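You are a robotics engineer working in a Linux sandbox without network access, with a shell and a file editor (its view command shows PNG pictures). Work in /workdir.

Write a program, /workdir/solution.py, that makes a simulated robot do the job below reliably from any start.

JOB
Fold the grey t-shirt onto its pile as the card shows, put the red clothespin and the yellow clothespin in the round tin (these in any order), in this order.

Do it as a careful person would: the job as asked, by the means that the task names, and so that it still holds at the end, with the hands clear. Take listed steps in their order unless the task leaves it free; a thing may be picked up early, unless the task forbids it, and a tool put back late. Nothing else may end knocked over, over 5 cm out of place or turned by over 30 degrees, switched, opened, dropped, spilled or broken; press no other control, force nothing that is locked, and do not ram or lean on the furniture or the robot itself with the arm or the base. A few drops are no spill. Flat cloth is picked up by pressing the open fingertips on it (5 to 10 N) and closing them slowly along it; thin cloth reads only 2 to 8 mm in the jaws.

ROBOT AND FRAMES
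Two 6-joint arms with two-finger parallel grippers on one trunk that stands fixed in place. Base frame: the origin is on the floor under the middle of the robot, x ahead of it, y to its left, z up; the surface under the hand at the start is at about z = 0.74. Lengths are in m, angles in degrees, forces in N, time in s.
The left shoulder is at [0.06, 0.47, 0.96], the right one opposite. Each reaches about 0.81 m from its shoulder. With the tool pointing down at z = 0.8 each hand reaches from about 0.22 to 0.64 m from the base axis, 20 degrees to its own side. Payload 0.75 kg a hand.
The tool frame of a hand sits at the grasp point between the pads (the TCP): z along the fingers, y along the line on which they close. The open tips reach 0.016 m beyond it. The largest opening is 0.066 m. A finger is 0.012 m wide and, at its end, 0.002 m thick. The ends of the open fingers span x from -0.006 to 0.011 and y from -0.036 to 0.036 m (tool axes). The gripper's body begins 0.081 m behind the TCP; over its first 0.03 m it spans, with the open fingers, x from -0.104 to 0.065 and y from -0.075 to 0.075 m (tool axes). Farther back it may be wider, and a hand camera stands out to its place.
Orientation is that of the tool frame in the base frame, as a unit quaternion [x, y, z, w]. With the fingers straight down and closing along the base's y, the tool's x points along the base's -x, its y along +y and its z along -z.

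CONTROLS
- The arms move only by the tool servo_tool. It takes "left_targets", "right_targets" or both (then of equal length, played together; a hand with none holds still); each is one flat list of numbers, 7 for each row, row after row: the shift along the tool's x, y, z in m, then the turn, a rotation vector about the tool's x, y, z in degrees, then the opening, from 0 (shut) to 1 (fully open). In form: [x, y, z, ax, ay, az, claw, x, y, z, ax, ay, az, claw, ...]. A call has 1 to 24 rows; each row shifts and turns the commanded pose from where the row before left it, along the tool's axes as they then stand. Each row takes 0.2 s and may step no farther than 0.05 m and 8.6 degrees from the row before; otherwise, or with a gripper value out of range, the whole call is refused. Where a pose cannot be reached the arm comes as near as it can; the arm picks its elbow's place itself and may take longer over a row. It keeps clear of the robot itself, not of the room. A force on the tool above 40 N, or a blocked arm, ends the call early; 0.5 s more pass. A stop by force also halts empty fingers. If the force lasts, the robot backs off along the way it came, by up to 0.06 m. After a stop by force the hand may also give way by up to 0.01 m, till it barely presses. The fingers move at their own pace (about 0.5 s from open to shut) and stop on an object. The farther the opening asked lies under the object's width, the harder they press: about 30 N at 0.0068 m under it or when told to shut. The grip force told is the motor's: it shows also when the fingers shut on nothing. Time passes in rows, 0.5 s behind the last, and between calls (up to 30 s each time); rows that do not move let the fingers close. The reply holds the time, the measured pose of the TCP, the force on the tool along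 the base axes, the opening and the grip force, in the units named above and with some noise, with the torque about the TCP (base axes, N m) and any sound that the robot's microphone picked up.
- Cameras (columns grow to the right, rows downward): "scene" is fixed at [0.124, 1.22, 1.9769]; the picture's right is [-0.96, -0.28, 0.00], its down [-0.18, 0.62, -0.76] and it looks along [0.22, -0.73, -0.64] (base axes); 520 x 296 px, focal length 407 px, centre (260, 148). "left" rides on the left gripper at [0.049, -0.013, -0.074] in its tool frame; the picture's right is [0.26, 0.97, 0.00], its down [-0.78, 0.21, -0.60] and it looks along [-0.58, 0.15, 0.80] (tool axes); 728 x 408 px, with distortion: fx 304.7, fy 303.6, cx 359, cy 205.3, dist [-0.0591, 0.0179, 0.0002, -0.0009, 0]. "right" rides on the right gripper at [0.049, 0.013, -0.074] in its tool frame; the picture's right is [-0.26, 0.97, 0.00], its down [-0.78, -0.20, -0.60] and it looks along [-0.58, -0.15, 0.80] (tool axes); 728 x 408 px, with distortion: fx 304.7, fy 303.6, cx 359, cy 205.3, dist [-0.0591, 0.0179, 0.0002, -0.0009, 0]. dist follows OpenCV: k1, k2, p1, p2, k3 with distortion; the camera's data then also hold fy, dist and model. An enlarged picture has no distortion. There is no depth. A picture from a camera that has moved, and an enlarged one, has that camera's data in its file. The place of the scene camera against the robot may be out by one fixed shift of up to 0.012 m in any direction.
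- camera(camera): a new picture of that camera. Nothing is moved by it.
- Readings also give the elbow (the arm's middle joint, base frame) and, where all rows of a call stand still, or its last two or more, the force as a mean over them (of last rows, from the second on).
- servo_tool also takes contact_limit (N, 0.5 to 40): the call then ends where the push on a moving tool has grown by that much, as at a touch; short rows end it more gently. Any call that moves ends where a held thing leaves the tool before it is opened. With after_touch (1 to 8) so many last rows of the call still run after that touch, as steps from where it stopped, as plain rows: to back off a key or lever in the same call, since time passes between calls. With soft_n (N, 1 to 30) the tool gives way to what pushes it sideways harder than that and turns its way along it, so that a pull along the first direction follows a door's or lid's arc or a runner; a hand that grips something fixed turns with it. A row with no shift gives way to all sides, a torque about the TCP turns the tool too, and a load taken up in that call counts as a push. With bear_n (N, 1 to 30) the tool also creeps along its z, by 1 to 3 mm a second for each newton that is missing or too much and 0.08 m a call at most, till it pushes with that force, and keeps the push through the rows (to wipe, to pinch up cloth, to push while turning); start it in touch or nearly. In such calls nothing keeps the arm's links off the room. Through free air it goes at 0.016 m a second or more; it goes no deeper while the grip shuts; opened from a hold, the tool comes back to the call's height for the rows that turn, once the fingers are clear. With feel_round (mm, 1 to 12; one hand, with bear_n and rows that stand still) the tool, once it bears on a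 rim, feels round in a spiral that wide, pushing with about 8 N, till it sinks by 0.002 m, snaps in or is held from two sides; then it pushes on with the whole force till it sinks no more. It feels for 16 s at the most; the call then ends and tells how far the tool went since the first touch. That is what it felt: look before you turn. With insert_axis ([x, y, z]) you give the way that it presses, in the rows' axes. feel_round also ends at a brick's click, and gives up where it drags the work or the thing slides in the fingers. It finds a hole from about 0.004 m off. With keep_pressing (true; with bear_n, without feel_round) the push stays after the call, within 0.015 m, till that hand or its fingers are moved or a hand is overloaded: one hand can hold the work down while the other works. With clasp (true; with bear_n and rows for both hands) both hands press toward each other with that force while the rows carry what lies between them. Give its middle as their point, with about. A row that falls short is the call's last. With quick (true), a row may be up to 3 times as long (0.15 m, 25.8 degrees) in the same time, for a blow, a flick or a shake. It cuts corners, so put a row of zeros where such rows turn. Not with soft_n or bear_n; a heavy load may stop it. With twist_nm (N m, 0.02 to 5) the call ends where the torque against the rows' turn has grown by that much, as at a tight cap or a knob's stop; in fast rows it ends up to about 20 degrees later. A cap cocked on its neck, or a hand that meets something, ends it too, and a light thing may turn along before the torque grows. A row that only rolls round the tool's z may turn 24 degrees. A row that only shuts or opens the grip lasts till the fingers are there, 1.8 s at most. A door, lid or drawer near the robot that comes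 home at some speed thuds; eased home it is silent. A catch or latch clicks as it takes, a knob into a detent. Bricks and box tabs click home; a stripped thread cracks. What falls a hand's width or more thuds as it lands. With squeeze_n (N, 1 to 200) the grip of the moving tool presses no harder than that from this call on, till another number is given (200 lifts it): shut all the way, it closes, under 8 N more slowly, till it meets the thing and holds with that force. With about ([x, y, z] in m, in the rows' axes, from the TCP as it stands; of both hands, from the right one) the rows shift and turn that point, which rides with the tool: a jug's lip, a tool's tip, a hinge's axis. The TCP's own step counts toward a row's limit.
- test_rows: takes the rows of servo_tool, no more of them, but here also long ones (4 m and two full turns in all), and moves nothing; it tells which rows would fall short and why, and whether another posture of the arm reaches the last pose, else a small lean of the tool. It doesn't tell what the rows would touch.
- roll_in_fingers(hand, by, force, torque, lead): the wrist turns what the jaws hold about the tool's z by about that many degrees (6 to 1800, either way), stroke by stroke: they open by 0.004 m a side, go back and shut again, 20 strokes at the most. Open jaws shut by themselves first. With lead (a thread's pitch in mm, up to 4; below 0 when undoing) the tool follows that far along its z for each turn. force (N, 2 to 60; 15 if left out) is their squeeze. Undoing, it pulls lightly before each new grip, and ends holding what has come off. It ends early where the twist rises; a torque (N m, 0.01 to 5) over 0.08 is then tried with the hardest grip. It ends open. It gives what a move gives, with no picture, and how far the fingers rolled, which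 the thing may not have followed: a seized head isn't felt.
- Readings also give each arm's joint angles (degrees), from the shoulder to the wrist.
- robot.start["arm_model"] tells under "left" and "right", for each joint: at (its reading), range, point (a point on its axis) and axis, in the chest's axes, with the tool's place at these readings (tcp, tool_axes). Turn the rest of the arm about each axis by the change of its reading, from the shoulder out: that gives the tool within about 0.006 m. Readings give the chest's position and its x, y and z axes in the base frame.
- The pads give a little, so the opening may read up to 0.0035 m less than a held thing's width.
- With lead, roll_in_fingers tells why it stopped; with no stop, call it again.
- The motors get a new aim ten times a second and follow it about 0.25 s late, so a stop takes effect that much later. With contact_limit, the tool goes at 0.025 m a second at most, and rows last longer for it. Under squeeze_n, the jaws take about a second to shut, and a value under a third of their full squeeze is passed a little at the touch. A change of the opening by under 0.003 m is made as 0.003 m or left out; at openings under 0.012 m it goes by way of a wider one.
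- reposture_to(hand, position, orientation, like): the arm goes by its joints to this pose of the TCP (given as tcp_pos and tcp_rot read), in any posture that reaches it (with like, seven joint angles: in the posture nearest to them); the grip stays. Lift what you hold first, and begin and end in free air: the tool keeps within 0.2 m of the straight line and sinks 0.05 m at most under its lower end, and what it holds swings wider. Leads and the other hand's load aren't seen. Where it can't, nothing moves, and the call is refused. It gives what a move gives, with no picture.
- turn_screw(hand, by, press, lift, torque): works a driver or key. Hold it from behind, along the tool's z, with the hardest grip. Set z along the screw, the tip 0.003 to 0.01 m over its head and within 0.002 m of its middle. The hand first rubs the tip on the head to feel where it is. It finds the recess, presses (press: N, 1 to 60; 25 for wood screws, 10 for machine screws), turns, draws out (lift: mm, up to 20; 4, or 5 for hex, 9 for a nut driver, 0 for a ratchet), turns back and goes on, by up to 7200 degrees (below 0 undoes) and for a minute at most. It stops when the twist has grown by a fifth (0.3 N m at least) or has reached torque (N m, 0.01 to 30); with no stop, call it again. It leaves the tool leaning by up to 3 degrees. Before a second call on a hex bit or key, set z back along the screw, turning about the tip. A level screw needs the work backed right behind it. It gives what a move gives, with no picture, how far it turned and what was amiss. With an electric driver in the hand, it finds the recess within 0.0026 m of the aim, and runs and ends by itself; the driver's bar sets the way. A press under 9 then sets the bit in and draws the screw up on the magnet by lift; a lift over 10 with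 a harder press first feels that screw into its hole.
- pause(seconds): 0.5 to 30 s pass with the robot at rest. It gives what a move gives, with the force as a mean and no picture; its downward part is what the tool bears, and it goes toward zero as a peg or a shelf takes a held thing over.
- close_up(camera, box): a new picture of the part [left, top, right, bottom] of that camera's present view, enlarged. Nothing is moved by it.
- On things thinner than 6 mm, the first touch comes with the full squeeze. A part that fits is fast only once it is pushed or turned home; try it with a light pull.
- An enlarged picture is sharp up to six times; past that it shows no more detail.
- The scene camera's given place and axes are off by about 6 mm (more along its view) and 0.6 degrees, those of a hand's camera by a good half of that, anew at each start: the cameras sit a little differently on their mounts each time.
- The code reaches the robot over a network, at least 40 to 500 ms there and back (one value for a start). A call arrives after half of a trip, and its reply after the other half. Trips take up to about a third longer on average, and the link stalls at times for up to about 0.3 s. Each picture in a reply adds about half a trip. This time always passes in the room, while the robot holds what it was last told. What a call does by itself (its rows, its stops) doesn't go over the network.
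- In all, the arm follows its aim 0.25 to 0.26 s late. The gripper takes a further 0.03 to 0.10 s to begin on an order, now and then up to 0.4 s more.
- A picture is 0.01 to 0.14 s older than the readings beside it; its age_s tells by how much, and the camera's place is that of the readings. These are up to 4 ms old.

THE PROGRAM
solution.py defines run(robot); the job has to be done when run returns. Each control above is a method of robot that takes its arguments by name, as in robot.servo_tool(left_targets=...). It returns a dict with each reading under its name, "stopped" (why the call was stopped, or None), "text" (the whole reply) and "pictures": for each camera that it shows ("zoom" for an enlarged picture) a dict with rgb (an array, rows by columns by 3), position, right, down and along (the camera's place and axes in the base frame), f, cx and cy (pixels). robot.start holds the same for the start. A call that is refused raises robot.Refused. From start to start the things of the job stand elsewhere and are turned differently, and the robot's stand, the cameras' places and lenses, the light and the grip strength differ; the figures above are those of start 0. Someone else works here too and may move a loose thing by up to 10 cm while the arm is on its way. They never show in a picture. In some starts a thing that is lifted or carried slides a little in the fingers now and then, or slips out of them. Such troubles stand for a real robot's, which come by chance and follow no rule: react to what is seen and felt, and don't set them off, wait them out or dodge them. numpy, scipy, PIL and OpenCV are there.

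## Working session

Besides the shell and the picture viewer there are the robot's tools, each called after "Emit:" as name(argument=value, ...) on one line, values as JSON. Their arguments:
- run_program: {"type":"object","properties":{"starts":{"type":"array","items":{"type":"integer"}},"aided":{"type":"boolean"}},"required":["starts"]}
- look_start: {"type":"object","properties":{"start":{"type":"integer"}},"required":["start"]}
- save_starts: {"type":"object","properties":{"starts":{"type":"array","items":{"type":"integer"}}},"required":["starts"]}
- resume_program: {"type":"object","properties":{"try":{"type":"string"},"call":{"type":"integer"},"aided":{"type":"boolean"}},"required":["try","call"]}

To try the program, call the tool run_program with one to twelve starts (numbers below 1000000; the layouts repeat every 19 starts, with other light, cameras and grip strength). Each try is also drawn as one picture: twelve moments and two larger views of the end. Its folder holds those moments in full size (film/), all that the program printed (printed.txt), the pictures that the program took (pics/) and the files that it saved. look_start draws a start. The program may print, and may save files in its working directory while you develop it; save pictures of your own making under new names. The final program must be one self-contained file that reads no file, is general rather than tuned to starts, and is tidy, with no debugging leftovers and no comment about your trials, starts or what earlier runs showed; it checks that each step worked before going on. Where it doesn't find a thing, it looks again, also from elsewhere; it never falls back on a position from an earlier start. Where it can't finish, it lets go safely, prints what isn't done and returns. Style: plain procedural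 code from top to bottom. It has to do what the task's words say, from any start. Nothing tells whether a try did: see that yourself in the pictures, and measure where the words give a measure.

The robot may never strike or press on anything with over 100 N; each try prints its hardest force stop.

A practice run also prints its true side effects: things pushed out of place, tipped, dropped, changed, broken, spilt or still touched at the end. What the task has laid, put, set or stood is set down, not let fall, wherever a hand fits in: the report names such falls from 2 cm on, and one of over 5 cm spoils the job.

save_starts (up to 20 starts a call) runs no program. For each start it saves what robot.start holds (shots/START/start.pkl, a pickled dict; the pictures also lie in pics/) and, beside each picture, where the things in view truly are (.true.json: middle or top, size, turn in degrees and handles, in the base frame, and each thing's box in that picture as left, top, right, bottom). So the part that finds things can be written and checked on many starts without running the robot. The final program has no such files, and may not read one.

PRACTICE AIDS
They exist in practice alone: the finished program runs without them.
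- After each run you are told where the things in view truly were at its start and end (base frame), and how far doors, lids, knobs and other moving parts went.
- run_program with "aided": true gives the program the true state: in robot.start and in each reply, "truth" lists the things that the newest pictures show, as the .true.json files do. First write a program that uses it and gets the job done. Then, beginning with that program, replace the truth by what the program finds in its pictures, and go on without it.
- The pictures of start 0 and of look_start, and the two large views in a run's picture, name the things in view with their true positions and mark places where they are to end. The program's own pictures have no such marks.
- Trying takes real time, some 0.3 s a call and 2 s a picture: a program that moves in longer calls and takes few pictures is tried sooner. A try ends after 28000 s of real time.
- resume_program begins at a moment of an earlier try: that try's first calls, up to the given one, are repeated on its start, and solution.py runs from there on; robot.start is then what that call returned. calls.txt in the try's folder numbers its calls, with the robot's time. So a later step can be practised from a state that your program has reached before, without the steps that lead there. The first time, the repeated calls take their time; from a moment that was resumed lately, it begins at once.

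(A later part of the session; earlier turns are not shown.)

```bash
cd /workdir; cat src/c_things.py src/d_cloth.py
```

```text
# ---------------------------------------------------------------- the tin and the clothespins

WORK_AREA = np.array([(0.1, -0.31), (0.6, -0.31), (0.72, -0.22), (0.72, 0.16), (0.58, 0.26), (0.1, 0.29)])


def opening(hand):
    return S["reply"][hand + "_opening"]


def height(hand):
    return fingertips(*where(hand))[2] - TABLE


def span(hand, xy):
    """Level distance from a shoulder."""
    return np.linalg.norm(np.asarray(xy)[..., :2] - SHOULDER[hand][:2], axis=-1)


def tips_at(xy, above, R, grip=None):
    """Waypoint with the fingertips so far above a place on the table."""
    return tcp_for(at(xy, TABLE + above), R), R, grip


def rise(hands, above):
    """Take the hands straight up till the fingertips are at least so high."""
    low = {h: (S["aim"][h][0] + (above - height(h)) * UP, None, None) for h in hands if height(h) < above - 0.02}
    if low:
        move(low)


def stand_back(hand):
    """Bring a hand out of the other one's way."""
    if SIDE[hand] * S["aim"][hand][0][1] < 0.36 or height(hand) < 0.12:
        rise([hand], 0.15)
        move({hand: (vec(0.3, 0.42 * SIDE[hand], 1.05), tool(90), 1.0)})


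def obstacles(*ignored):
    blocked = ~S["table"] | S["tall"] | S["pile"]["mask"] | S["heap"]
    for name, (middle, _) in S["things"].items():
        if name not in ignored:
            blocked |= spot_of(middle, SIZE[name])
    return blocked


def look_for(name, hand):
    """Find a thing afresh: from close by, else from above, else from all round."""
    stand_back(other(hand))
    found = find_thing(look_at(hand, S["things"][name][0], 0.36), name)
    for postures in ([OVERVIEW], SURVEY[2:8]):
        if found is None:
            found = find_thing([view for q in postures for view in views_from(q)], name)
    if found is not None:
        S["things"][name] = found
    return found is not None


def plan_carry(name, goal, steepest=44, askew=12):
    """Hand, place of the grip against the thing's middle, and the tool's axes at both ends; or None.

    The tin is taken by its wall and keeps its heading; a clothespin is taken across its middle.
    """
    start, turn = S["things"][name]
    if name in PINS:
        grips = [(turn + side + off, 0) for side in (90, -90) for off in (0, -askew, askew)]
        swings, above = sorted(range(-180, 180, 15), key=abs), 0.0
    else:
        grips = [(closing, side) for closing in range(0, 360, 12) for side in (1, -1)]
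        swings, above = [0], 0.025
    for tilt, lean in itertools.product((0, 8, 14), sorted(range(-28, steepest + 1, 4), key=abs)):
        plans = []
        for hand, (closing, side) in itertools.product(HANDS, grips):
            R = tipped(tool(closing, lean, closing - 90), tilt, 180)
            offset = side * (TIN_RADIUS - 0.002) * toward(closing)
            first = tips_at(start + offset, above, R)[:2]
            if max(span(hand, start), span(hand, goal)) > 0.75 or not (reaches(hand, *first) and clears_stand(*first)):
                continue
            for swing in swings:
                last = tips_at(goal + offset, above, spin(2, swing) @ R)[:2]
                if reaches(hand, *last) and clears_stand(*last):
                    rolls = joints_for(hand, *first)[5], joints_for(hand, *last)[5]
                    skew = abs(wrap(closing - turn - 90, 180)) if name in PINS else 0
                    cost = max(np.abs(rolls)) + abs(rolls[0] - rolls[1]) + 8 * skew + 200 * span(hand, goal)
                    plans.append((cost, hand, offset, R, last[1]))
                    break
        if plans:
            return min(plans, key=lambda plan: plan[0])[1:]
    return None


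def lower_to(hand, xy, above, R, grip, rows=()):
    """Bring the fingertips down to a height over a place, making up for the arm's lag."""
    move({hand: tips_at(xy, above + 0.035, R)}, {hand: tips_at(xy, above + 0.02, R), "step": 0.015})
    p = tips_at(xy, above, R)[0] + np.clip(lag(hand), -0.012, 0.012)
    return move({hand: (p, R, None), "step": 0.01}, {"rows": 1}, {hand: (None, None, grip)}, *rows)


def carry(name, goal, plan, drop=0.0, over=0.02):
    """Take a thing to a place, so far over the table, and set it down. Returns False if it got lost."""
    hand, offset, first, last = plan
    start = S["things"][name][0]
    above = 0.003 if name in PINS else TIN_RIM - TABLE - 0.022
    move({hand: tips_at(start + offset, 0.13, first, 0.7 if name in PINS else 0.6)})
    held = lower_to(hand, start + offset, above, first, 0.0) and (name not in PINS or opening(hand) > 0.006)
    if held:
        held = move({hand: tips_at(start + offset, above + over, first), "step": 0.02},
                    {hand: tips_at(goal + offset, above + over, last), "step": 0.03})
        held = held and (name not in PINS or opening(hand) > 0.006)
    if held:
        if over > 0.04:
            move({hand: tips_at(goal + offset + lag(hand)[:2], above + drop + 0.03, last), "step": 0.02})
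        p = tips_at(goal + offset, above + drop, last)[0] + np.clip(lag(hand), -0.01, 0.01) * vec(1, 1, 0) - 0.004 * UP
        move({hand: (p, last, None), "step": 0.01}, {"rows": 2})
        S["things"][name] = goal, S["things"][name][1] + heading(last[:2, 1]) - heading(first[:2, 1])
    p, R, _ = S["aim"][hand]
    move({hand: (None, None, 0.42)}, {hand: (p - 0.07 * R[:, 2], R, None), "step": 0.025},
         {hand: (p - 0.07 * R[:, 2] + 0.08 * UP, R, 0.6)})
    return held


def way_to(name, goal, blocked):
    """The next place to take a thing to: the goal itself, or a corner or change of hands on the way."""
    start = S["things"][name][0]
    room = clearance(blocked)
    need = min(SIZE[name] + 0.015, value_at(room, start), value_at(room, goal)) - 0.003
    open_places = (room > SIZE[name] + 0.01) & (GRID[..., 0] > 0.28) & ~spot_of(start, 0.08)
    stops = np.vstack([goal, GRID[::10, ::10][open_places[::10, ::10]]])
    shares = np.linspace(0, 1, 25)[:, None, None]
    detour = np.arange(len(stops)) > 0
    cost = 0.1 * detour
    for end in (start, goal):
        tight = np.maximum(need - value_at(room, end + shares * (stops - end)).min(0), 0)
        stretch = np.min([np.maximum(span(h, stops), span(h, end)) + 0.1 * np.maximum(span(h, stops) - 0.6, 0) * detour
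                          for h in HANDS], axis=0)
        cost = cost + np.linalg.norm(stops - end, axis=1) + (50 if name == "tin" else 0.5) * tight
        cost = cost + 2 * np.maximum(stretch - 0.6, 0) * np.where(detour, 1.5, 1) + 50 * np.maximum(stretch - 0.715, 0)
    return stops[np.argmin(cost)]


def plan_leg_of(name, stop):
    """The place nearest to a stop that a thing can be carried to, and the plan; at a pinch it is taken askew."""
    start = S["things"][name][0]
    for askew in (12, 28, 44) if name in PINS else (0,):
        for end in np.linspace(stop, start, int(length(stop - start) / 0.015) + 3)[:-2]:
            plan = plan_carry(name, end, askew=askew)
            if plan is not None:
                return end, plan
    return stop, None


def nearer_hand(*places):
    return min(HANDS, key=lambda h: max(span(h, xy) for xy in places))


def bring(name, goal, near_enough=0.025):
    """Move a thing over the table to a place, leg by leg, looking at it before and after each."""
    hand = nearer_hand(S["things"][name][0], goal)
    for _ in range(6):
        if not look_for(name, hand):
            return False
        start = S["things"][name][0]
        if length(goal - start) < near_enough:
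            return True
        blocked = obstacles(name)
        stop, plan = plan_leg_of(name, way_to(name, goal, blocked))
        if plan is None:
            return False
        hand = plan[0]
        stand_back(other(hand))
        line = start + np.linspace(0, 1, 25)[:, None] * (stop - start)
        free = name == "tin" or value_at(clearance(blocked & S["table"]), line).min() > 0.04
        carry(name, stop, plan, over=0.02 if free else 0.11)
    return False


def parking_place(name, taken, *ignored):
    """A place for a thing that is well clear of the area that the shirt needs."""
    start, size = S["things"][name][0], SIZE[name]
    places = GRID[::5, ::5][np.all(GRID[::5, ::5] > (0.28, -0.81), axis=2)]
    aside = value_at(clearance(taken), places) - size
    room = value_at(clearance(obstacles(name, *ignored) & S["table"]), places) - size
    edge = value_at(clearance(~S["table"]), places) - size
    stretch = np.min([span(h, places) for h in HANDS], axis=0)
    direct = np.min([np.maximum(span(h, places), span(h, start)) for h in HANDS], axis=0) < 0.715
    score = (np.minimum(aside, 0.05) + 0.25 * np.minimum(aside, 0.1) + 2 * np.minimum(room, 0.03)
             + 4 * np.minimum(edge, 0.01) + 0.02 * direct + 0.015 * (places[:, 1] > 0.1)
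             - 0.04 * np.linalg.norm(places - start, axis=1)
             - 0.3 * np.maximum(stretch - 0.62, 0) - 9 * np.maximum(stretch - 0.71, 0) - (stretch < 0.22))
    return places[np.argmax(score)]


def clear_work_area():
    """Put the clothespins and the tin aside, so that the shirt can be spread."""
    taken = patch(WORK_AREA + (0, S["spot"][1])) | S["pile"]["mask"] | S["tall"]
    home = S["things"]["tin"][0]
    place = parking_place("tin", taken, *PINS)
    corner = way_to("tin", place, obstacles("tin", *PINS))
    lane = cv2.polylines(np.zeros(taken.shape, np.uint8), [cell_of([home, corner, place])], False, 1) > 0
    for pin in sorted(PINS, key=lambda pin: -S["things"][pin][0][1]):
        bring(pin, parking_place(pin, taken | grown(lane, TIN_RADIUS - 0.02) | spot_of(place, TIN_RADIUS), "tin"))
    if look_for("tin", nearer_hand(home)):
        S["tin home"] = S["things"]["tin"][0]
        bring("tin", place, 0.02)


def is_in_tin(pin):
    """Look down into the tin for a clothespin."""
    middle = S["things"]["tin"][0]
    hand = nearer_hand(middle)
    stand_back(other(hand))
    c = chart(look_at(hand, middle, 0.36)[0], TIN_RIM)
    return area(c[pin] & c["seen"] & spot_of(middle, TIN_RADIUS)) > 0.0001


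def put_in_tin(pin, onto):
    """Set a clothespin down in the tin, on a floor so high; it changes hands on the way if need be."""
    for _ in range(5):
        if not look_for(pin, nearer_hand(S["things"][pin][0])):
            return is_in_tin(pin)
        plan = plan_carry(pin, S["things"]["tin"][0], steepest=28)
        if plan is None:
            bring(pin, handover_place(pin))
            continue
        if not look_for("tin", plan[0]) or not look_for(pin, plan[0]):
            continue
        plan = plan_carry(pin, S["things"]["tin"][0], steepest=28)
        if plan and carry(pin, S["things"]["tin"][0], plan, drop=onto, over=0.1) and is_in_tin(pin):
            return True
    return False


def handover_place(pin):
    """A free place for a clothespin from which the hand nearer to the tin can take it upright."""
    hand, start = nearer_hand(S["things"]["tin"][0]), S["things"][pin][0]
    places = GRID[::5, ::5][GRID[::5, ::5, 0] > 0.29]
    room = value_at(clearance(obstacles(pin)), places)
    cost = np.maximum(span(hand, places), span(nearer_hand(start), places)) + 5 * np.maximum(0.08 - room, 0)
    return places[np.argmin(cost + (np.linalg.norm(places - start, axis=1) < 0.04))]
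# ---------------------------------------------------------------- handling cloth

JOINT_STIFFNESS = vec(150, 150, 150, 50, 50, 50)


def pinch_axes(hand, xy, closing, slack):
    """Tool axes for a pinch: the closing line level and near a heading, the tool as upright as can be."""
    choices = []
    outward = xy + 0.008 * toward(bearing(hand, xy))
    for off, flip in itertools.product(sorted(range(-90, 91, 10), key=abs), (0, 180)):
        if choices and abs(off) > slack:
            break
        turn = closing + off + flip
        for lean in sorted(range(-27, 40, 3), key=abs):
            R = tool(turn, lean, turn - 90)
            p = tips_at(outward, 0.0, R)[0]
            if reaches(hand, p, R) and clears_stand(tips_at(xy, -0.01, R)[0], R):
                choices.append((abs(lean) + 30 * abs(off) / max(slack, 1) + 0.12 * abs(joints_for(hand, p, R)[5]), R))
                break
    return min(choices, key=lambda choice: choice[0])[1] if choices else None


def pressing(hand, p, R, force):
    """The change of aim that makes the soft arm press its fingertips straight down."""
    q, step = joints_for(hand, p, R), 0.01
    slope = np.array([fingertips(*pose_of(hand, q + e)) - fingertips(p, R) for e in step * np.eye(6)]) / np.radians(step)
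    give = slope.T @ (slope[:, 2] / JOINT_STIFFNESS)
    return -give / give[2] * np.clip(force * give[2], 0.001 * force, 0.004 * force)


def holds(*hands):
    return all(0.0012 < opening(h) < 0.02 for h in hands)


def try_pinch(grips, width, force, floor):
    axes = {h: pinch_axes(h, *grip) for h, grip in grips.items()}
    if any(R is None for R in axes.values()):
        return

    def level(above):
        return {h: tips_at(grips[h][0], floor + above, axes[h], width) for h in grips}

    way = [level(0.11)] if max(height(h) for h in grips) > floor + 0.07 else []
    if not move(*way, level(0.04), level(0.022)):
        return
    press = {}
    for h in grips:
        p = level(0.0)[h][0]
        press[h] = p + np.clip(lag(h), -0.012, 0.012) + pressing(h, p, axes[h], force)
        S["closing"][h], S["axes"][h] = heading(axes[h][:2, 1]), axes[h]
    lift = dict({h: (level(0.03)[h][0], None, 0.0) for h in grips}, rows=2)
    if not move(dict({h: (press[h] + 0.002 * UP, None, None) for h in grips}, rows=3), {"rows": 1},
                dict({h: (press[h], None, 0.1) for h in grips}, rows=5), {h: (None, None, 0.0) for h in grips}, lift):
        move({h: (None, None, 0.0) for h in grips}, lift)


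def pinch(grips, width=0.6, floor=0.0, thickness=0.0):
    """Press open fingertips on the cloth at {hand: (place, closing heading, slack)}, shut them slowly, lift a little."""
    for more, force in ((0.0, 6.0), (0.15, 8.0)):
        try_pinch(grips, min(width + more, 1.0), force, floor)
        grips = {h: grip for h, grip in grips.items() if not holds(h) or opening(h) < thickness}
        if not grips:
            return True
    return False


def held_at(hand, xy, above, lean=0.0, azimuth=0.0, turn=0.0):
    return tips_at(xy, above, tool(S["closing"][hand] + turn, lean, azimuth))


def mirror_turn(hand, axis):
    """How far a pinch turns when its cloth is folded over a line with this heading."""
    return 2 * wrap(axis - S["closing"][hand] + 90, 180)


def tips_of(hand):
    return fingertips(*where(hand))[:2]


def let_go(*hands):
    """Open the fingers and take them up out of the cloth."""
    out = {h: S["aim"][h][0] - 0.035 * S["aim"][h][1][:, 2] for h in hands}
    move(dict({h: (S["aim"][h][0] + 0.002 * UP, None, 0.4) for h in hands}, rows=2),
         dict({h: (out[h], None, None) for h in hands}, rows=2), {h: (out[h] + 0.09 * UP, None, None) for h in hands})


def put_down():
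    """Lay whatever the hands still hold onto the middle of the table, and let go."""
    hands = [h for h in HANDS if holds(h)]
    if hands and max(height(h) for h in hands) > 0.08:
        if len(hands) == 1:
            rise([other(hands[0])], 0.15)
            move({other(hands[0]): posture(other(hands[0]), ASIDE)})
        move(*[{h: held_at(h, (x, 0.12 * SIDE[h] * (len(hands) - 1)), above) for h in hands}
               for x, above in ((0.45, 0.5), (0.58, 0.35), (0.33, 0.02))])
    let_go(*[h for h in HANDS if opening(h) < 0.02 or height(h) < 0.08])


def just_inside(mask, point, inset=0.022, slack=90):
    """A pinch a little way in from a point of the outline."""
    inward = unit(GRID[mask & spot_of(point, 0.05)].mean(0) - point)
    return point + inset * inward, heading(inward) + 90, slack


def outermost(mask, direction):
    points = outline(mask)
    return points[np.argmax(points @ toward(direction))]


def hands_apart():
    return length(tips_of("left") - tips_of("right"))


def lay(width, depths, middle, shake=False):
    """Hang the shirt taut between both hands and draw it over the table toward the robot, which spreads it.

    It hangs down between the two depths; the middle between the hands is at the given y.
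    To shake the collar out, the left hand is first held far lower than the right one.
    """
    end = S["spot"][0]

    def line(x, above, tilt=0.0, drift=0.0):
        level, upright = width / 2 * toward(tilt)
        return {h: held_at(h, (x, middle + drift + SIDE[h] * level), above - SIDE[h] * upright) for h in HANDS}

    knee = end + 1.35 * depths[0]
    tilt, drift = V["kept"] if shake else (0, 0)
    way = [line(0.45, 0.49, 42, drift), {"rows": 3}] if shake else []
    way += [line(max(knee + 0.02, end + 1.1 * depths[1]), depths[1] + 0.03, tilt, drift), {"rows": 2}]
    return move(*way) and holds(*HANDS) and move(
        line(knee, depths[0], 0.7 * tilt, 0.7 * drift), line(end + 0.04, 0.045), dict(line(end, 0.015), rows=2)) and holds(*HANDS)


def turn_with_cloth():
    """The hands are to turn as the line between them turns across the table."""
    for hand in HANDS:
        S["closing"][hand] += wrap(90 - heading(tips_of("left") - tips_of("right")))
```

```bash
cd /workdir; cat src/e_shirt.py
```

```text
# ---------------------------------------------------------------- spreading the shirt

# The folded shirt's width at the hem and at the collar: the hem is to lie hidden under the rest.
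FOLDED_WIDTH = vec(0.19, 0.208)
# Where the shirt is pinched, in the pattern: a fold uses up a little cloth.
FOLD_LINE = np.array([(0.122, 0.424), (0.102, 0.018)])
SHOULDER_SPOT, NECK_SPOT = vec(0.185, 0.395), vec(0.095, 0.442)
HEM_EDGE = [(0.05, 0.0), HEM_CORNER, (HEM_CORNER[0], 0.14)]
STRETCH = 0.022
# With the pinched edge at this heading, the collar's band falls open as the shirt hangs.
HANGING_EDGE = -41
# The collar's heading and the left hand's place in the pattern, by the corner that lies farthest.
DIAGONALS = {"hem": (132, (0.14, 0.39)), "other sleeve": (48, (-0.155, 0.385)), "own sleeve": (-39, (-0.12, 0.085))}
# Places and heights by which the left hand drags the hanging shirt out.
DRAG = [((0.38, -0.08), 0.63), ((0.38, -0.08), 0.54), ((0.38, -0.02), 0.47), ((0.39, 0.19), 0.42), ((0.4, 0.31), 0.3)]
V = {}


def take_from_heap(shirt):
    """Draw the heap's leftmost lobe, a sleeve, out of it; the left hand takes it by the shoulder."""
    grip = just_inside(shirt["mask"], outermost(shirt["mask"], 85))
    hand = "left" if span("left", grip[0]) < 0.67 else "right"
    goal = vec(0.375, 0.1 if hand == "right" else min(grip[0][1] + 0.19, S["left"] - 0.08))
    if not pinch({hand: grip}):
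        return False
    move({hand: held_at(hand, goal + 0.02 * unit(grip[0] - goal), 0.05)}, {hand: held_at(hand, goal, 0.015)})
    let_go(hand)
    shirt = see_shirt(*HANDS)
    if shirt is None:
        return False
    points = outline(shirt["mask"])
    tip = points[np.argmin(np.linalg.norm(points - goal - 0.03 * unit(goal - grip[0]), axis=1))]
    points = points[np.abs(np.linalg.norm(points - tip, axis=1) - 0.095) < 0.003]
    if len(points) == 0 or not pinch({"left": just_inside(shirt["mask"], points[np.argmax(points[:, 0])], 0.016, 20)}):
        return False
    S["closing"]["left"] += wrap(HANGING_EDGE - S["closing"]["left"], 180)
    return True


def take_corner(shirt):
    """The left hand takes the farthest corner that it reaches."""
    for direction in range(15, 100, 15):
        grip = just_inside(shirt["mask"], outermost(shirt["mask"], direction))
        if span("left", grip[0]) < 0.68:
            return pinch({"left": grip})
    return take_from_heap(shirt)


def take_tail():
    """Hang the shirt from the left hand and drag it out; the right hand takes the end that trails.

    Gives the length of cloth between the hands, or None.
    """
    for lower in (0.0, 0.1):
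        way = [{"left": held_at("left", xy, above - lower), "step": 0.04} for xy, above in DRAG]
        way[0].update(right=posture("right", ASIDE), step=0.046)
        way[-1].update(right=posture("right", OVERVIEW))
        shirt = move(way[0], {"rows": 3}, *way[1:]) and see_shirt("right")
        if not shirt or not holds("left"):
            return None
        tail = outermost(shirt["mask"], -105)
        if span("right", tail) < 0.66:
            break
    if not pinch({"right": just_inside(shirt["mask"], tail)}):
        return None
    return min(length(fingertips(*where("left")) - at(tail, TABLE)) + 0.01, 0.52)


def far_corner(shirt, tip):
    """Which corner of the shirt lies farthest after a lay by a diagonal, and the match that tells it."""
    fits = {}
    for corner, (collar, held) in DIAGONALS.items():
        fit = fit_pattern(shirt, range(collar - 12, collar + 13, 3), tip[0] - 0.15)
        fits[corner] = dict(fit, gap=fit["gap"] + 0.05 * length(in_pattern(fit, tips_of("left")) - held))
    corner = min(fits, key=lambda corner: fits[corner]["gap"])
    return corner if fits[corner]["gap"] < 0.015 else None, fits[corner]


def open_out(shirt):
    """From a heap, lay the shirt out with its collar to the left.

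    Hung by a shoulder it trails the opposite hem corner. Laid by these two it shows the other hem
    corner or the other sleeve. Laid by a shoulder and the hem corner below it, it lies open.
    """
    if not (take_from_heap if area(shirt["mask"]) < 0.055 else take_corner)(shirt):
        return
    for _ in range(4):
        width = take_tail()
        if width is None or not lay(width, (0.24, 0.31), S["spot"][1] - 0.04):
            return
        let_go("right")
        shirt = see_shirt("right")
        if shirt is None or not holds("left"):
            return
        mask = shirt["mask"]
        tip = outermost(mask, 0)
        corner, fit = far_corner(shirt, tip)
        S["face up"] = corner != "hem" and shows_print(shirt)
        if corner == "hem":
            grips = {"right": just_inside(mask, tip)}
        else:
            let_go("left")
            grips = {"left": just_inside(mask, outermost(mask, 15))}
        if corner in ("other sleeve", "own sleeve"):
            side = vec(np.sign(fit["up"][1]), 1)
            fit = fit_part(shirt, fit, side * TOP_EDGE)
            spots = on_pattern(fit, side * np.linspace(SHOULDER_SPOT, NECK_SPOT, 8))[7 * (corner == "other sleeve"):]
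            grips["left"] = spots[np.argmin(np.maximum(span("left", spots), 0.685))], heading(fit["up"]) + 90, 90
        if corner == "other sleeve":
            grips["right"] = just_inside(mask, outermost(mask, -110))
        if not pinch(grips):
            return
        if "right" in grips:
            lay_by_side(hands_apart(), S["spot"][1], shake=corner == "hem")
            return


def shows_print(shirt):
    return area(shirt["print"]) > 0.0001


def lay_by_side(width, middle, shake=False):
    """Lay the shirt, held at a shoulder and at the hem, with its collar to the left. This turns it over."""
    turn_with_cloth()
    laid = lay(width + STRETCH, (0.27, 0.385), middle, shake)
    if laid:
        S["face up"] = not S["face up"]
        let_go(*HANDS)
    return laid


# ---------------------------------------------------------------- folding

def in_pattern(fit, points):
    return (np.asarray(points) - fit["hem"]) @ np.array([-across(fit["up"]), fit["up"]]).T


def lies_open(shirt, fit):
    """Whether the far side of the shirt lies spread, from the collar to the hem."""
    parts = max(fit_part(shirt, fit, part)["gap"] for part in (TOP_EDGE, HEM_EDGE))
    return fit["edge"] > 0.5 and fit["gap"] < (0.02 if parts < 0.008 else 0.014)


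def turn_over(shirt, fit):
    """Lift the shirt by its far fold line and lay it on its other face, with that side folded in."""
    grips = {}
    for hand, edge, point in zip(HANDS, (TOP_EDGE, HEM_EDGE), FOLD_LINE):
        part = fit_part(shirt, fit, edge)
        grips[hand] = np.minimum(on_pattern(part, point), (1, S["left"] - 0.015)), heading(part["up"]) + 90, 10
    middle = max(S["spot"][1], 0.038) if S["face up"] else S["spot"][1]
    if pinch(grips):
        laid = lay_by_side(min(length(FOLD_LINE[0] - FOLD_LINE[1]), hands_apart() + 0.015), middle)
        S["folds"] = int(laid and not S["face up"])


def near_fold(shirt, fit):
    """Where the near fold runs in the pattern, at hem and collar; None if it isn't straight and in its place."""
    sideways, along = in_pattern(fit, outline(shirt["mask"])).T
    edge = (sideways < 0) & (along > 0.04) & (along < min(0.41, S["left"] - fit["hem"][1] - 0.025))
    if edge.sum() < 100 or fit["gap"] > 0.008:
        return None
    line = np.polyfit(along[edge], sideways[edge], 1)
    ends = np.polyval(line, (0.0, 0.45))
    crooked = np.percentile(np.abs(np.polyval(line, along[edge]) - sideways[edge]), 95)
    return ends if crooked < 0.015 and np.all(np.abs(ends + FOLDED_WIDTH / 2) < (0.028, 0.022)) else None


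def fold_far_side(shirt, fit):
    """Take the far sleeve and hem corner and fold them in."""
    # The crease forms a little inside the line that the hands swing about.
    crease = 0.75 * FOLDED_WIDTH + 0.5 * near_fold(shirt, fit) + 0.012
    line = on_pattern(fit, np.c_[crease, (0.0, 0.45)])
    up = unit(line[1] - line[0])
    inward = across(up)
    grips = {"left": (on_pattern(fit_part(shirt, fit, TOP_EDGE), (0.255, 0.36)), heading(up) - 90, 20),
             "right": (on_pattern(fit_part(shirt, fit, HEM_EDGE), (0.157, 0.018)), heading(inward), 10)}
    if not pinch(grips, width=0.45):
        return
    arms = {h: (line[0] - grips[h][0]) @ inward for h in HANDS}
    way = []
    for angle in range(45, 181, 45):
        c, s = toward(angle)
        way.append({h: tips_at(grips[h][0] + arms[h] * (1 - c) * inward, 0.02 + 0.85 * s * arms[h],
                               spin(2, mirror_turn(h, heading(up)) * angle / 180) @ S["axes"][h]) for h in HANDS})
    way[-1]["left"] = way[-1]["left"][0] + at(-0.01 * inward, 0.04), *way[-1]["left"][1:]
    S["folds"] = 2 if move(*[dict(w, step=0.03) for w in way]) and holds(*HANDS) else 0


def box_of(mask):
    """Middle, the way to the left end, length and width of the rectangle round a mask, and how well it is filled."""
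    middle, size, angle = cv2.minAreaRect(outline(mask).astype(np.float32))
    turn = wrap(angle - 90, 90) + 90
    up = toward(turn)
    return {"middle": np.array(middle, float), "up": up, "length": np.ptp(outline(mask) @ up),
            "width": np.ptp(outline(mask) @ across(up)), "full": area(mask) / (size[0] * size[1])}


def end_of(mask, box, way):
    """The middle of the left (1) or right (-1) end of a folded shirt."""
    line = box["middle"] + way * np.arange(0, 0.3, CELL)[:, None] * box["up"]
    return line[value_at(mask, line)][-1]


def fold_hem(shirt, box):
    """Lift the hem by its corners, which draws the collar within reach, and lay it up to the collar."""
    up, far, hem = box["up"], -across(box["up"]), end_of(shirt["mask"], box, -1)
    points = GRID[shirt["mask"]] - hem
    edges = np.percentile(points[np.abs(points @ up - 0.04) < 0.015] @ far, (1, 99))
    inset = np.clip((edges[1] - edges[0] - 0.156) / 2, 0.011, 0.018)
    near = hem + (edges[0] + inset) * far + 0.016 * up
    grips = {"left": (near + np.clip(span("left", near) - 0.685, 0, 0.03) * up, heading(up) - 32, 30),
             "right": (hem + (edges[1] - inset) * far + 0.015 * up, heading(up), 0)}
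    if not pinch(grips):
        return
    top = min(-0.17 - grips["left"][0][1], 0)
    goal = top + 0.235
    way = []
    for along, above, lean in ((top, 0.1, 30), (top, 0.26, 29), (0.55 * top + 0.45 * goal, 0.17, 28),
                               (0.2 * top + 0.8 * goal, 0.09, 26), (goal, 0.028, 24)):
        way.append({h: held_at(h, grips[h][0] + along * up, above, lean * (h == "left"), -60) for h in HANDS})
    S["folds"] = 3 if move(*[dict(w, step=0.035) for w in way]) and holds(*HANDS) else 0
```

```bash
cd /workdir; cat src/f_pile.py src/g_run.py
```

```text
# ---------------------------------------------------------------- looking at the pile

PILE_TOP, PILE_PRINT = 0.041, -0.054
# Top views of the pile: how far each spot lies to the left of its middle, and toward its collars.
SIDEWAYS, ALONG = np.meshgrid(np.arange(-0.15, 0.15, CELL), np.arange(-0.16, 0.16, CELL))
LEVELS = np.arange(-0.026, 0.09, 0.002)


def on_pile(sideways, along):
    """The place so far to the left of the pile's middle and so far toward its collars."""
    collar = S["pile"]["collar"]
    return S["pile"]["middle"] + np.multiply.outer(sideways, across(collar)) + np.multiply.outer(along, collar)


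def pile_pose(lean, swing):
    """Waypoint from which the right hand's camera sees the pile clear of its fingers."""
    azimuth = bearing("right", S["pile"]["middle"])
    R = tipped(tool(heading(S["pile"]["collar"]) + 105, lean, azimuth), swing, azimuth + 90)
    sight = 0.56 * vec(-0.225, -0.103, 0.969) + vec(0.049, 0.013, -0.074)
    return at(on_pile(0, -0.018), TABLE + PILE_TOP) - R @ sight, R, 1.0


def pile_views():
    """Three enlarged pictures of the pile from different sides."""
    rise(["right"], 0.15)
    lean = next((lean for lean in range(0, 30, 2) if all(reaches("right", *pile_pose(lean, swing)[:2])
                                                         for swing in (-11, 11))), 30)
    views = []
    for pose in (pile_pose(lean, 11), pile_pose(lean + 14, 0), pile_pose(lean, -11)):
        move({"right": pose}, {"rows": 2})
        picture = call("close_up", camera="right", box=[185, 0, 505, 180])["pictures"]["zoom"]
        views.append({"hand": "right", "picture": dict(picture, fy=picture["f"], dist=[0] * 5), "other": where("left"),
                      "joints": read_joints("right", S["reply"]), "clear": np.ones(picture["rgb"].shape[:2], np.uint8)})
    return views


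def measure_bare_pile():
    """Place the pile finely by its print, note by how much each view misplaces it, and keep its heights."""
    views, offsets = pile_views(), []
    for view in views:
        mark = chart(view, TABLE + PILE_TOP)["yellow"] & spot_of(on_pile(0, -0.04), 0.11)
        offsets.append(GRID[mark].mean(0) - on_pile(0, PILE_PRINT) if area(mark) > 0.004 else np.zeros(2))
    S["pile"]["middle"] = S["pile"]["middle"] + np.mean(offsets, axis=0)
    S["misplaced"] = offsets - np.mean(offsets, axis=0)
    S["bare"] = np.minimum(cv2.medianBlur(relief(views)[0].astype(np.float32), 5), 0.002)


def seen_at_levels(view, offset):
    """A view laid onto each level over the pile: the grain that it shows, and where it shows cloth and print."""
    rgb = view["picture"]["rgb"].astype(np.float32) + 3
    grain = np.log(rgb.mean(2))
    grain = cv2.GaussianBlur(grain, (0, 0), 1.4) - cv2.GaussianBlur(grain, (0, 0), 4.5)
    grain /= np.sqrt(cv2.GaussianBlur(grain * grain, (0, 0), 4.0) + 1e-5)
    chart(view, TABLE)
    c = tones(cv2.GaussianBlur(rgb, (0, 0), 1.0), view["wood"])
    cloth = grown(grown(((c["warm"] < -0.3) & (c["light"] < -0.25)) | c["yellow"], 0.006), -0.006)
    cloth = filled(max(blobs(cloth), key=lambda blob: (filled(blob) & c["yellow"]).sum(), default=cloth))
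    image, xy = np.dstack([grain, cloth, c["yellow"]]).astype(np.float32), on_pile(SIDEWAYS, ALONG) + offset
    pixels = [pixels_of(view, np.dstack([xy, np.full(ALONG.shape, TABLE + PILE_TOP + z)]))[0] for z in LEVELS]
    return np.array([cv2.remap(image, p, None, cv2.INTER_LINEAR) for p in pixels])


def smoothest(cost):
    """For each spot the cheapest level, where steps to the neighbours cost extra (semi-global matching)."""
    total = np.zeros_like(cost)
    for axis, way in itertools.product((0, 1), (1, -1)):
        path = np.zeros_like(cost.swapaxes(0, axis)[0])
        for line, sums in zip(cost.swapaxes(0, axis)[::way], total.swapaxes(0, axis)[::way]):
            path = np.minimum(path - path.min(1, keepdims=True), 2.5)
            wide = np.pad(path, ((0, 0), (2, 2)), mode="edge")
            path = line + np.min([path, wide[:, 1:-3] + 0.15, wide[:, 3:-1] + 0.15, wide[:, :-4] + 0.4, wide[:, 4:] + 0.4], 0)
            sums += path
    return total.argmin(2)


def relief(views):
    """Top views of the pile: the level at which the views agree, and where that shows the print."""
    grain, cloth, mark = np.moveaxis([seen_at_levels(*pair) for pair in zip(views, S["misplaced"])], -1, 0)
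    match = np.mean([a * b for a, b in itertools.combinations(grain, 2)], axis=0)
    match = np.array([cv2.GaussianBlur(level, (0, 0), 2.0) for level in match])
    cost = np.where(cloth.min(0) > 0.5, -np.minimum(match, 0.8), 1.0)
    cost[0] = 0.05
    level = cv2.medianBlur(smoothest(np.moveaxis(cost, 0, -1)).astype(np.uint8), 5)
    body = filled(blobs(grown(grown(level > 0, -0.006), 0.006) | (np.hypot(SIDEWAYS, ALONG) < 0.05))[0])
    return LEVELS[level * body], np.take_along_axis(mark.mean(0), level[None].astype(int), 0)[0] > 0.5


def see_on_pile():
    """The shirt on the pile: where it lies, how high, how thick in the main, and the line of its print."""
    heights, mark = relief(pile_views())
    heights = cv2.morphologyEx(heights, cv2.MORPH_OPEN, disc(0.004))
    inner = (np.abs(SIDEWAYS) < 0.08) & (np.abs(ALONG) < 0.09)
    mask = filled(blobs(grown(grown(heights > S["bare"] + 0.007, -0.004), 0.004) | (np.hypot(SIDEWAYS, ALONG) < 0.01))[0])
    look = {"mask": mask, "heights": heights, "level": np.median(heights[inner]), "line": None}
    points = np.dstack([SIDEWAYS, ALONG])
    for core in blobs(grown(mark & mask, -0.008))[:1]:
        picture = points[grown(core, 0.012) & mark]
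        lettering = points[mark & mask & (np.abs(ALONG - picture[:, 1].mean() + 0.06) < 0.022)]
        if len(lettering) > 100:
            tip = picture[picture[:, 1] > np.percentile(picture[:, 1], 90)].mean(0)
            foot = np.percentile(lettering[:, 0], (2, 98)).mean(), lettering[:, 1].mean()
            look["line"] = np.poly1d(np.polyfit((tip[1], foot[1]), (tip[0], foot[0]), 1))
    return look


def past_rim(look, spot, outward):
    """How far the shirt reaches past a stretch of the pile's rim: where it is short, and where it is long."""
    points = np.dstack([SIDEWAYS, ALONG]) - spot
    within = look["mask"] & (np.abs(points @ across(outward)) < 0.04)
    reach = np.where(within, points @ outward, -1).max(axis=abs(outward[0]))
    return np.percentile(reach[reach > -1], (30, 90)) if within.any() else vec(-0.05, -0.05)


def past_end(look, end):
    """How far the shirt reaches past the pile's collar end (1) or its other end (-1), in the mean."""
    return np.mean([past_rim(look, (sideways, 0.121 * end), (0, end)) for sideways in (0.045, -0.045)])


# ---------------------------------------------------------------- onto the pile

# Stretches of the pile's rim: the middle of each, and the way out.
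RIM = [((0.104 * side, along), (side, 0)) for side in (1, -1) for along in (0.05, -0.055)] \
    + [((sideways, -0.118), (0, -1)) for sideways in (0.045, -0.045)]
# Heights over the pile and forces at the start and the end of a stroke.
GENTLE, FIRM = ((0.011, 1.0),) * 2, ((0.006, 2.5),) * 2


def over_pile(along, above):
    return {"right": held_at("right", on_pile(0, along), PILE_TOP + above), "step": 0.03}


def take_by_fold(fold, up, size, floor):
    """Take the folded shirt by the middle of its fold, deep, so that it hangs wide."""
    if not pinch({"right": (fold + 0.03 * up, heading(up), 0)}, width=1.0, floor=floor + 0.003, thickness=0.0055):
        return False
    hang = size - 0.048
    return move({"right": held_at("right", fold + 0.45 * hang * up, floor + 0.7 * hang), "step": 0.035},
                {"right": held_at("right", fold + 0.55 * hang * up, hang + 0.1), "step": 0.035})


def draw_onto_pile(size):
    """Lower the hanging shirt along a curve that keeps it taut, with its collar at the pile's far edge."""
    hang, far_edge, release = size - 0.048, size / 2 - 0.023, 0.075
    if not move(over_pile(far_edge + 0.04, hang + 0.05), {"rows": 3}) or not holds("right"):
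        return False
    heights, spans = hang * vec(0.1, 0.4, 0.67, 0.89, 1.0), hang * vec(0.97, 0.81, 0.55, 0.2, 0.0)
    move(*[over_pile(far_edge + 0.04 * (above - release) / (hang - release) - np.interp(above, heights, spans), above)
           for above in (*heights[:1:-1], release)])
    let_go("right")
    return True


def put_on_pile(shirt, box):
    """Take the folded shirt by its fold, turn it over as it hangs and draw it onto the pile."""
    if "bare" not in S:
        measure_bare_pile()
    up, fold = box["up"], end_of(shirt["mask"], box, -1)
    points = GRID[shirt["mask"]] - fold
    fold = fold + across(up) * np.percentile(points[np.abs(points @ up - 0.05) < 0.025] @ across(up), (1, 99)).mean()
    if not take_by_fold(fold, up, box["length"], 0.0):
        return False
    S["folds"] = 0
    S["closing"]["right"] += wrap(heading(-S["pile"]["collar"]) - heading(up))
    return draw_onto_pile(box["length"])


def lay_again(look, size):
    """Lift the shirt off the pile by its fold and lay it anew."""
    near = look["mask"] & (ALONG < ALONG[look["mask"]].min() + 0.08)
    fold = on_pile(np.percentile(SIDEWAYS[near], (1, 99)).mean(), -0.121 - past_end(look, -1))
    return take_by_fold(fold, S["pile"]["collar"], size, PILE_TOP) and draw_onto_pile(size)


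def stroke(start, shift, touch):
    """Draw the shut fingertips over the shirt on the pile, and look at it again."""
    ends = on_pile(*start), on_pile(*(start + shift))
    R = pinch_axes("right", max(ends, key=lambda xy: span("right", xy)), heading(ends[1] - ends[0]), 30)
    if R is not None and all(clears_stand(tips_at(xy, PILE_TOP, R)[0], R) for xy in ends) \
            and move(*[{"right": tips_at(ends[0], PILE_TOP + z, R, 0.0)} for z in (0.13, 0.08, 0.065)]):
        first, last = [tips_at(xy, PILE_TOP + above, R)[0] for xy, (above, _) in zip(ends, touch)]
        first, last = [p + np.clip(lag("right"), -0.012, 0.012) + pressing("right", p, R, force)
                       for p, (_, force) in zip((first, last), touch)]
        move({"right": (first, None, None), "rows": 3}, {"right": (last, None, None), "step": 0.015},
             {"rows": 1}, {"right": (last + 0.07 * UP, None, None), "rows": 2})
    return see_on_pile()


def pull_aside(look, along, side, more):
    """A stroke that takes the print's line to one side, so much beyond the pile's middle."""
    off = look["line"](along)
    return vec(off + 0.045 * side, along), vec(side * min(max(-off * side, 0) + more, 0.05), 0), GENTLE


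def sweep(look, peak):
    """A stroke that skims the shirt toward a corner and lays down what stands up there."""
    outward = unit(np.where(peak > 0, 1, -1) * vec(1, abs(peak[1]) > 0.015 or abs(peak[0]) < 0.05))
    line = peak - np.arange(0.012, 0.06, CELL)[:, None] * outward
    cells = np.round((line - (SIDEWAYS[0, 0], ALONG[0, 0])) / CELL).astype(int)
    foot = line[np.argmin(np.maximum(look["heights"][cells[:, 1], cells[:, 0]], look["level"] + 0.004))] - 0.008 * outward
    travel = np.min((vec(0.1, 0.115) - foot * np.sign(outward)) / np.maximum(np.abs(outward), 1e-3))
    return foot, travel * outward, ((look["level"], 0.0), (look["level"] - 0.007, 0.0))


def faults(look):
    """What isn't neat: {name: (size against what may pass, the stroke that mends it)}."""
    top = np.argmax(np.where(look["mask"], cv2.blur(look["heights"], (5, 5)), 0))
    peak = vec(SIDEWAYS.flat[top], ALONG.flat[top])
    mend = sweep(look, peak)
    if look["line"] is not None and (abs(peak[0]) < 0.03 or peak[1] > 0 and abs(peak[0]) < 0.06):
        along = np.clip(peak[1], -0.075, 0.08)
        mend = pull_aside(look, along, -np.sign(look["line"](along)), 0.012)
    found = {"bump": ((look["heights"].flat[top] - look["level"]) / 0.021, mend)}
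    off = (past_end(look, 1) - past_end(look, -1)) / 2
    way = -np.sign(off)
    found["along"] = abs(off) / 0.014, (vec(0, off + 0.065 * way), vec(0, way * min(abs(off) + 0.003, 0.035)), FIRM)
    for along in (0.08, -0.07):
        off = 0.03 if look["line"] is None else look["line"](along)
        found["aside", along] = abs(off) / 0.017, look["line"] and pull_aside(look, along, -np.sign(off), 0.003)
    for spot, outward in RIM:
        short, long = past_rim(look, spot, outward)
        spot, outward = vec(*spot), vec(*outward)
        found["short", *spot] = -short / 0.02, (spot + (short - 0.03) * outward, min(-short, 0.035) * outward, FIRM)
        found["long", *spot] = long / 0.018, (spot - 0.008 * outward, -min(long, 0.03) * outward, FIRM)
    return found


def smooth_on_pile():
    """Lay down raised corners, spread the shirt to both sides, then mend what is left. Gives the last look."""
    look = see_on_pile()
    for _ in range(2):
        size, mend = faults(look)["bump"]
        if size > 0.7 and mend[2] != GENTLE:
            look = stroke(*mend)
    for along, most in ((0.08, 4), (-0.07, 3)):
        side = look["line"] and -np.sign(look["line"](along))
        for n in range(most):
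            if look["line"] is None:
                break
            before, mend = look["line"](along), pull_aside(look, along, side * (-1) ** n, 0.02)
            look = stroke(*mend)
            if n > 0 and look["line"] and abs(mend[1][0]) - abs(look["line"](along) - before) < 0.012:
                break
    tried = []
    for _ in range(8):
        left = {name: fault for name, fault in faults(look).items() if fault[1] and tried.count(name) < 2}
        name = max(left, key=lambda name: left[name][0])
        if left[name][0] < 0.7:
            break
        tried.append(name)
        look = stroke(*left[name][1])
    return look


def is_neat(look):
    return max(size for size, _ in faults(look).values()) < 1


def fold_shirt():
    """Spread the shirt, fold it as the card shows and put it on its pile. Each step goes by what is seen."""
    S["face up"], S["folds"] = False, 0
    for _ in range(24):
        put_down()
        shirt = see_shirt(*HANDS, thick=S["folds"] == 3)
        if shirt is None:
            return False
        box, fit = box_of(shirt["mask"]), fit_pattern(shirt, range(70, 115, 2), S["spot"][0] + 0.08)
        S["face up"] |= shows_print(shirt)
        folds = 0 if shows_print(shirt) else S["folds"]
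        if folds == 3 and 0.21 < box["length"] < 0.28 and box["width"] < 0.245 and box["full"] > 0.82:
            if put_on_pile(shirt, box):
                look = smooth_on_pile()
                if not is_neat(look) and lay_again(look, box["length"]):
                    look = smooth_on_pile()
                return is_neat(look)
        elif folds >= 2 and 0.42 < box["length"] < 0.5 and 0.17 < box["width"] < 0.235 and box["full"] > 0.88:
            fold_hem(shirt, box)
        elif folds >= 1 and near_fold(shirt, fit) is not None:
            fold_far_side(shirt, fit)
        elif lies_open(shirt, fit):
            turn_over(shirt, fit)
        else:
            S["folds"] = 0
            open_out(shirt)
    return False
# ---------------------------------------------------------------- the job

def run(robot):
    begin(robot)
    missing = survey()
    if missing:
        print("Nothing done; not found:", ", ".join(missing))
        return
    clear_work_area()
    if not fold_shirt():
        print("The shirt is not folded onto its pile.")
    put_down()
    S["heap"] = S["pile"]["mask"]
    if "tin home" in S and not bring("tin", S["tin home"]):
        print("The tin is not back in its place.")
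    onto = 0.004
    for pin in PINS:
        if put_in_tin(pin, onto):
            del S["things"][pin]
            onto += 0.011
        else:
            print("The", pin, "clothespin is not in the tin.")
    rise(HANDS, 0.2)
```

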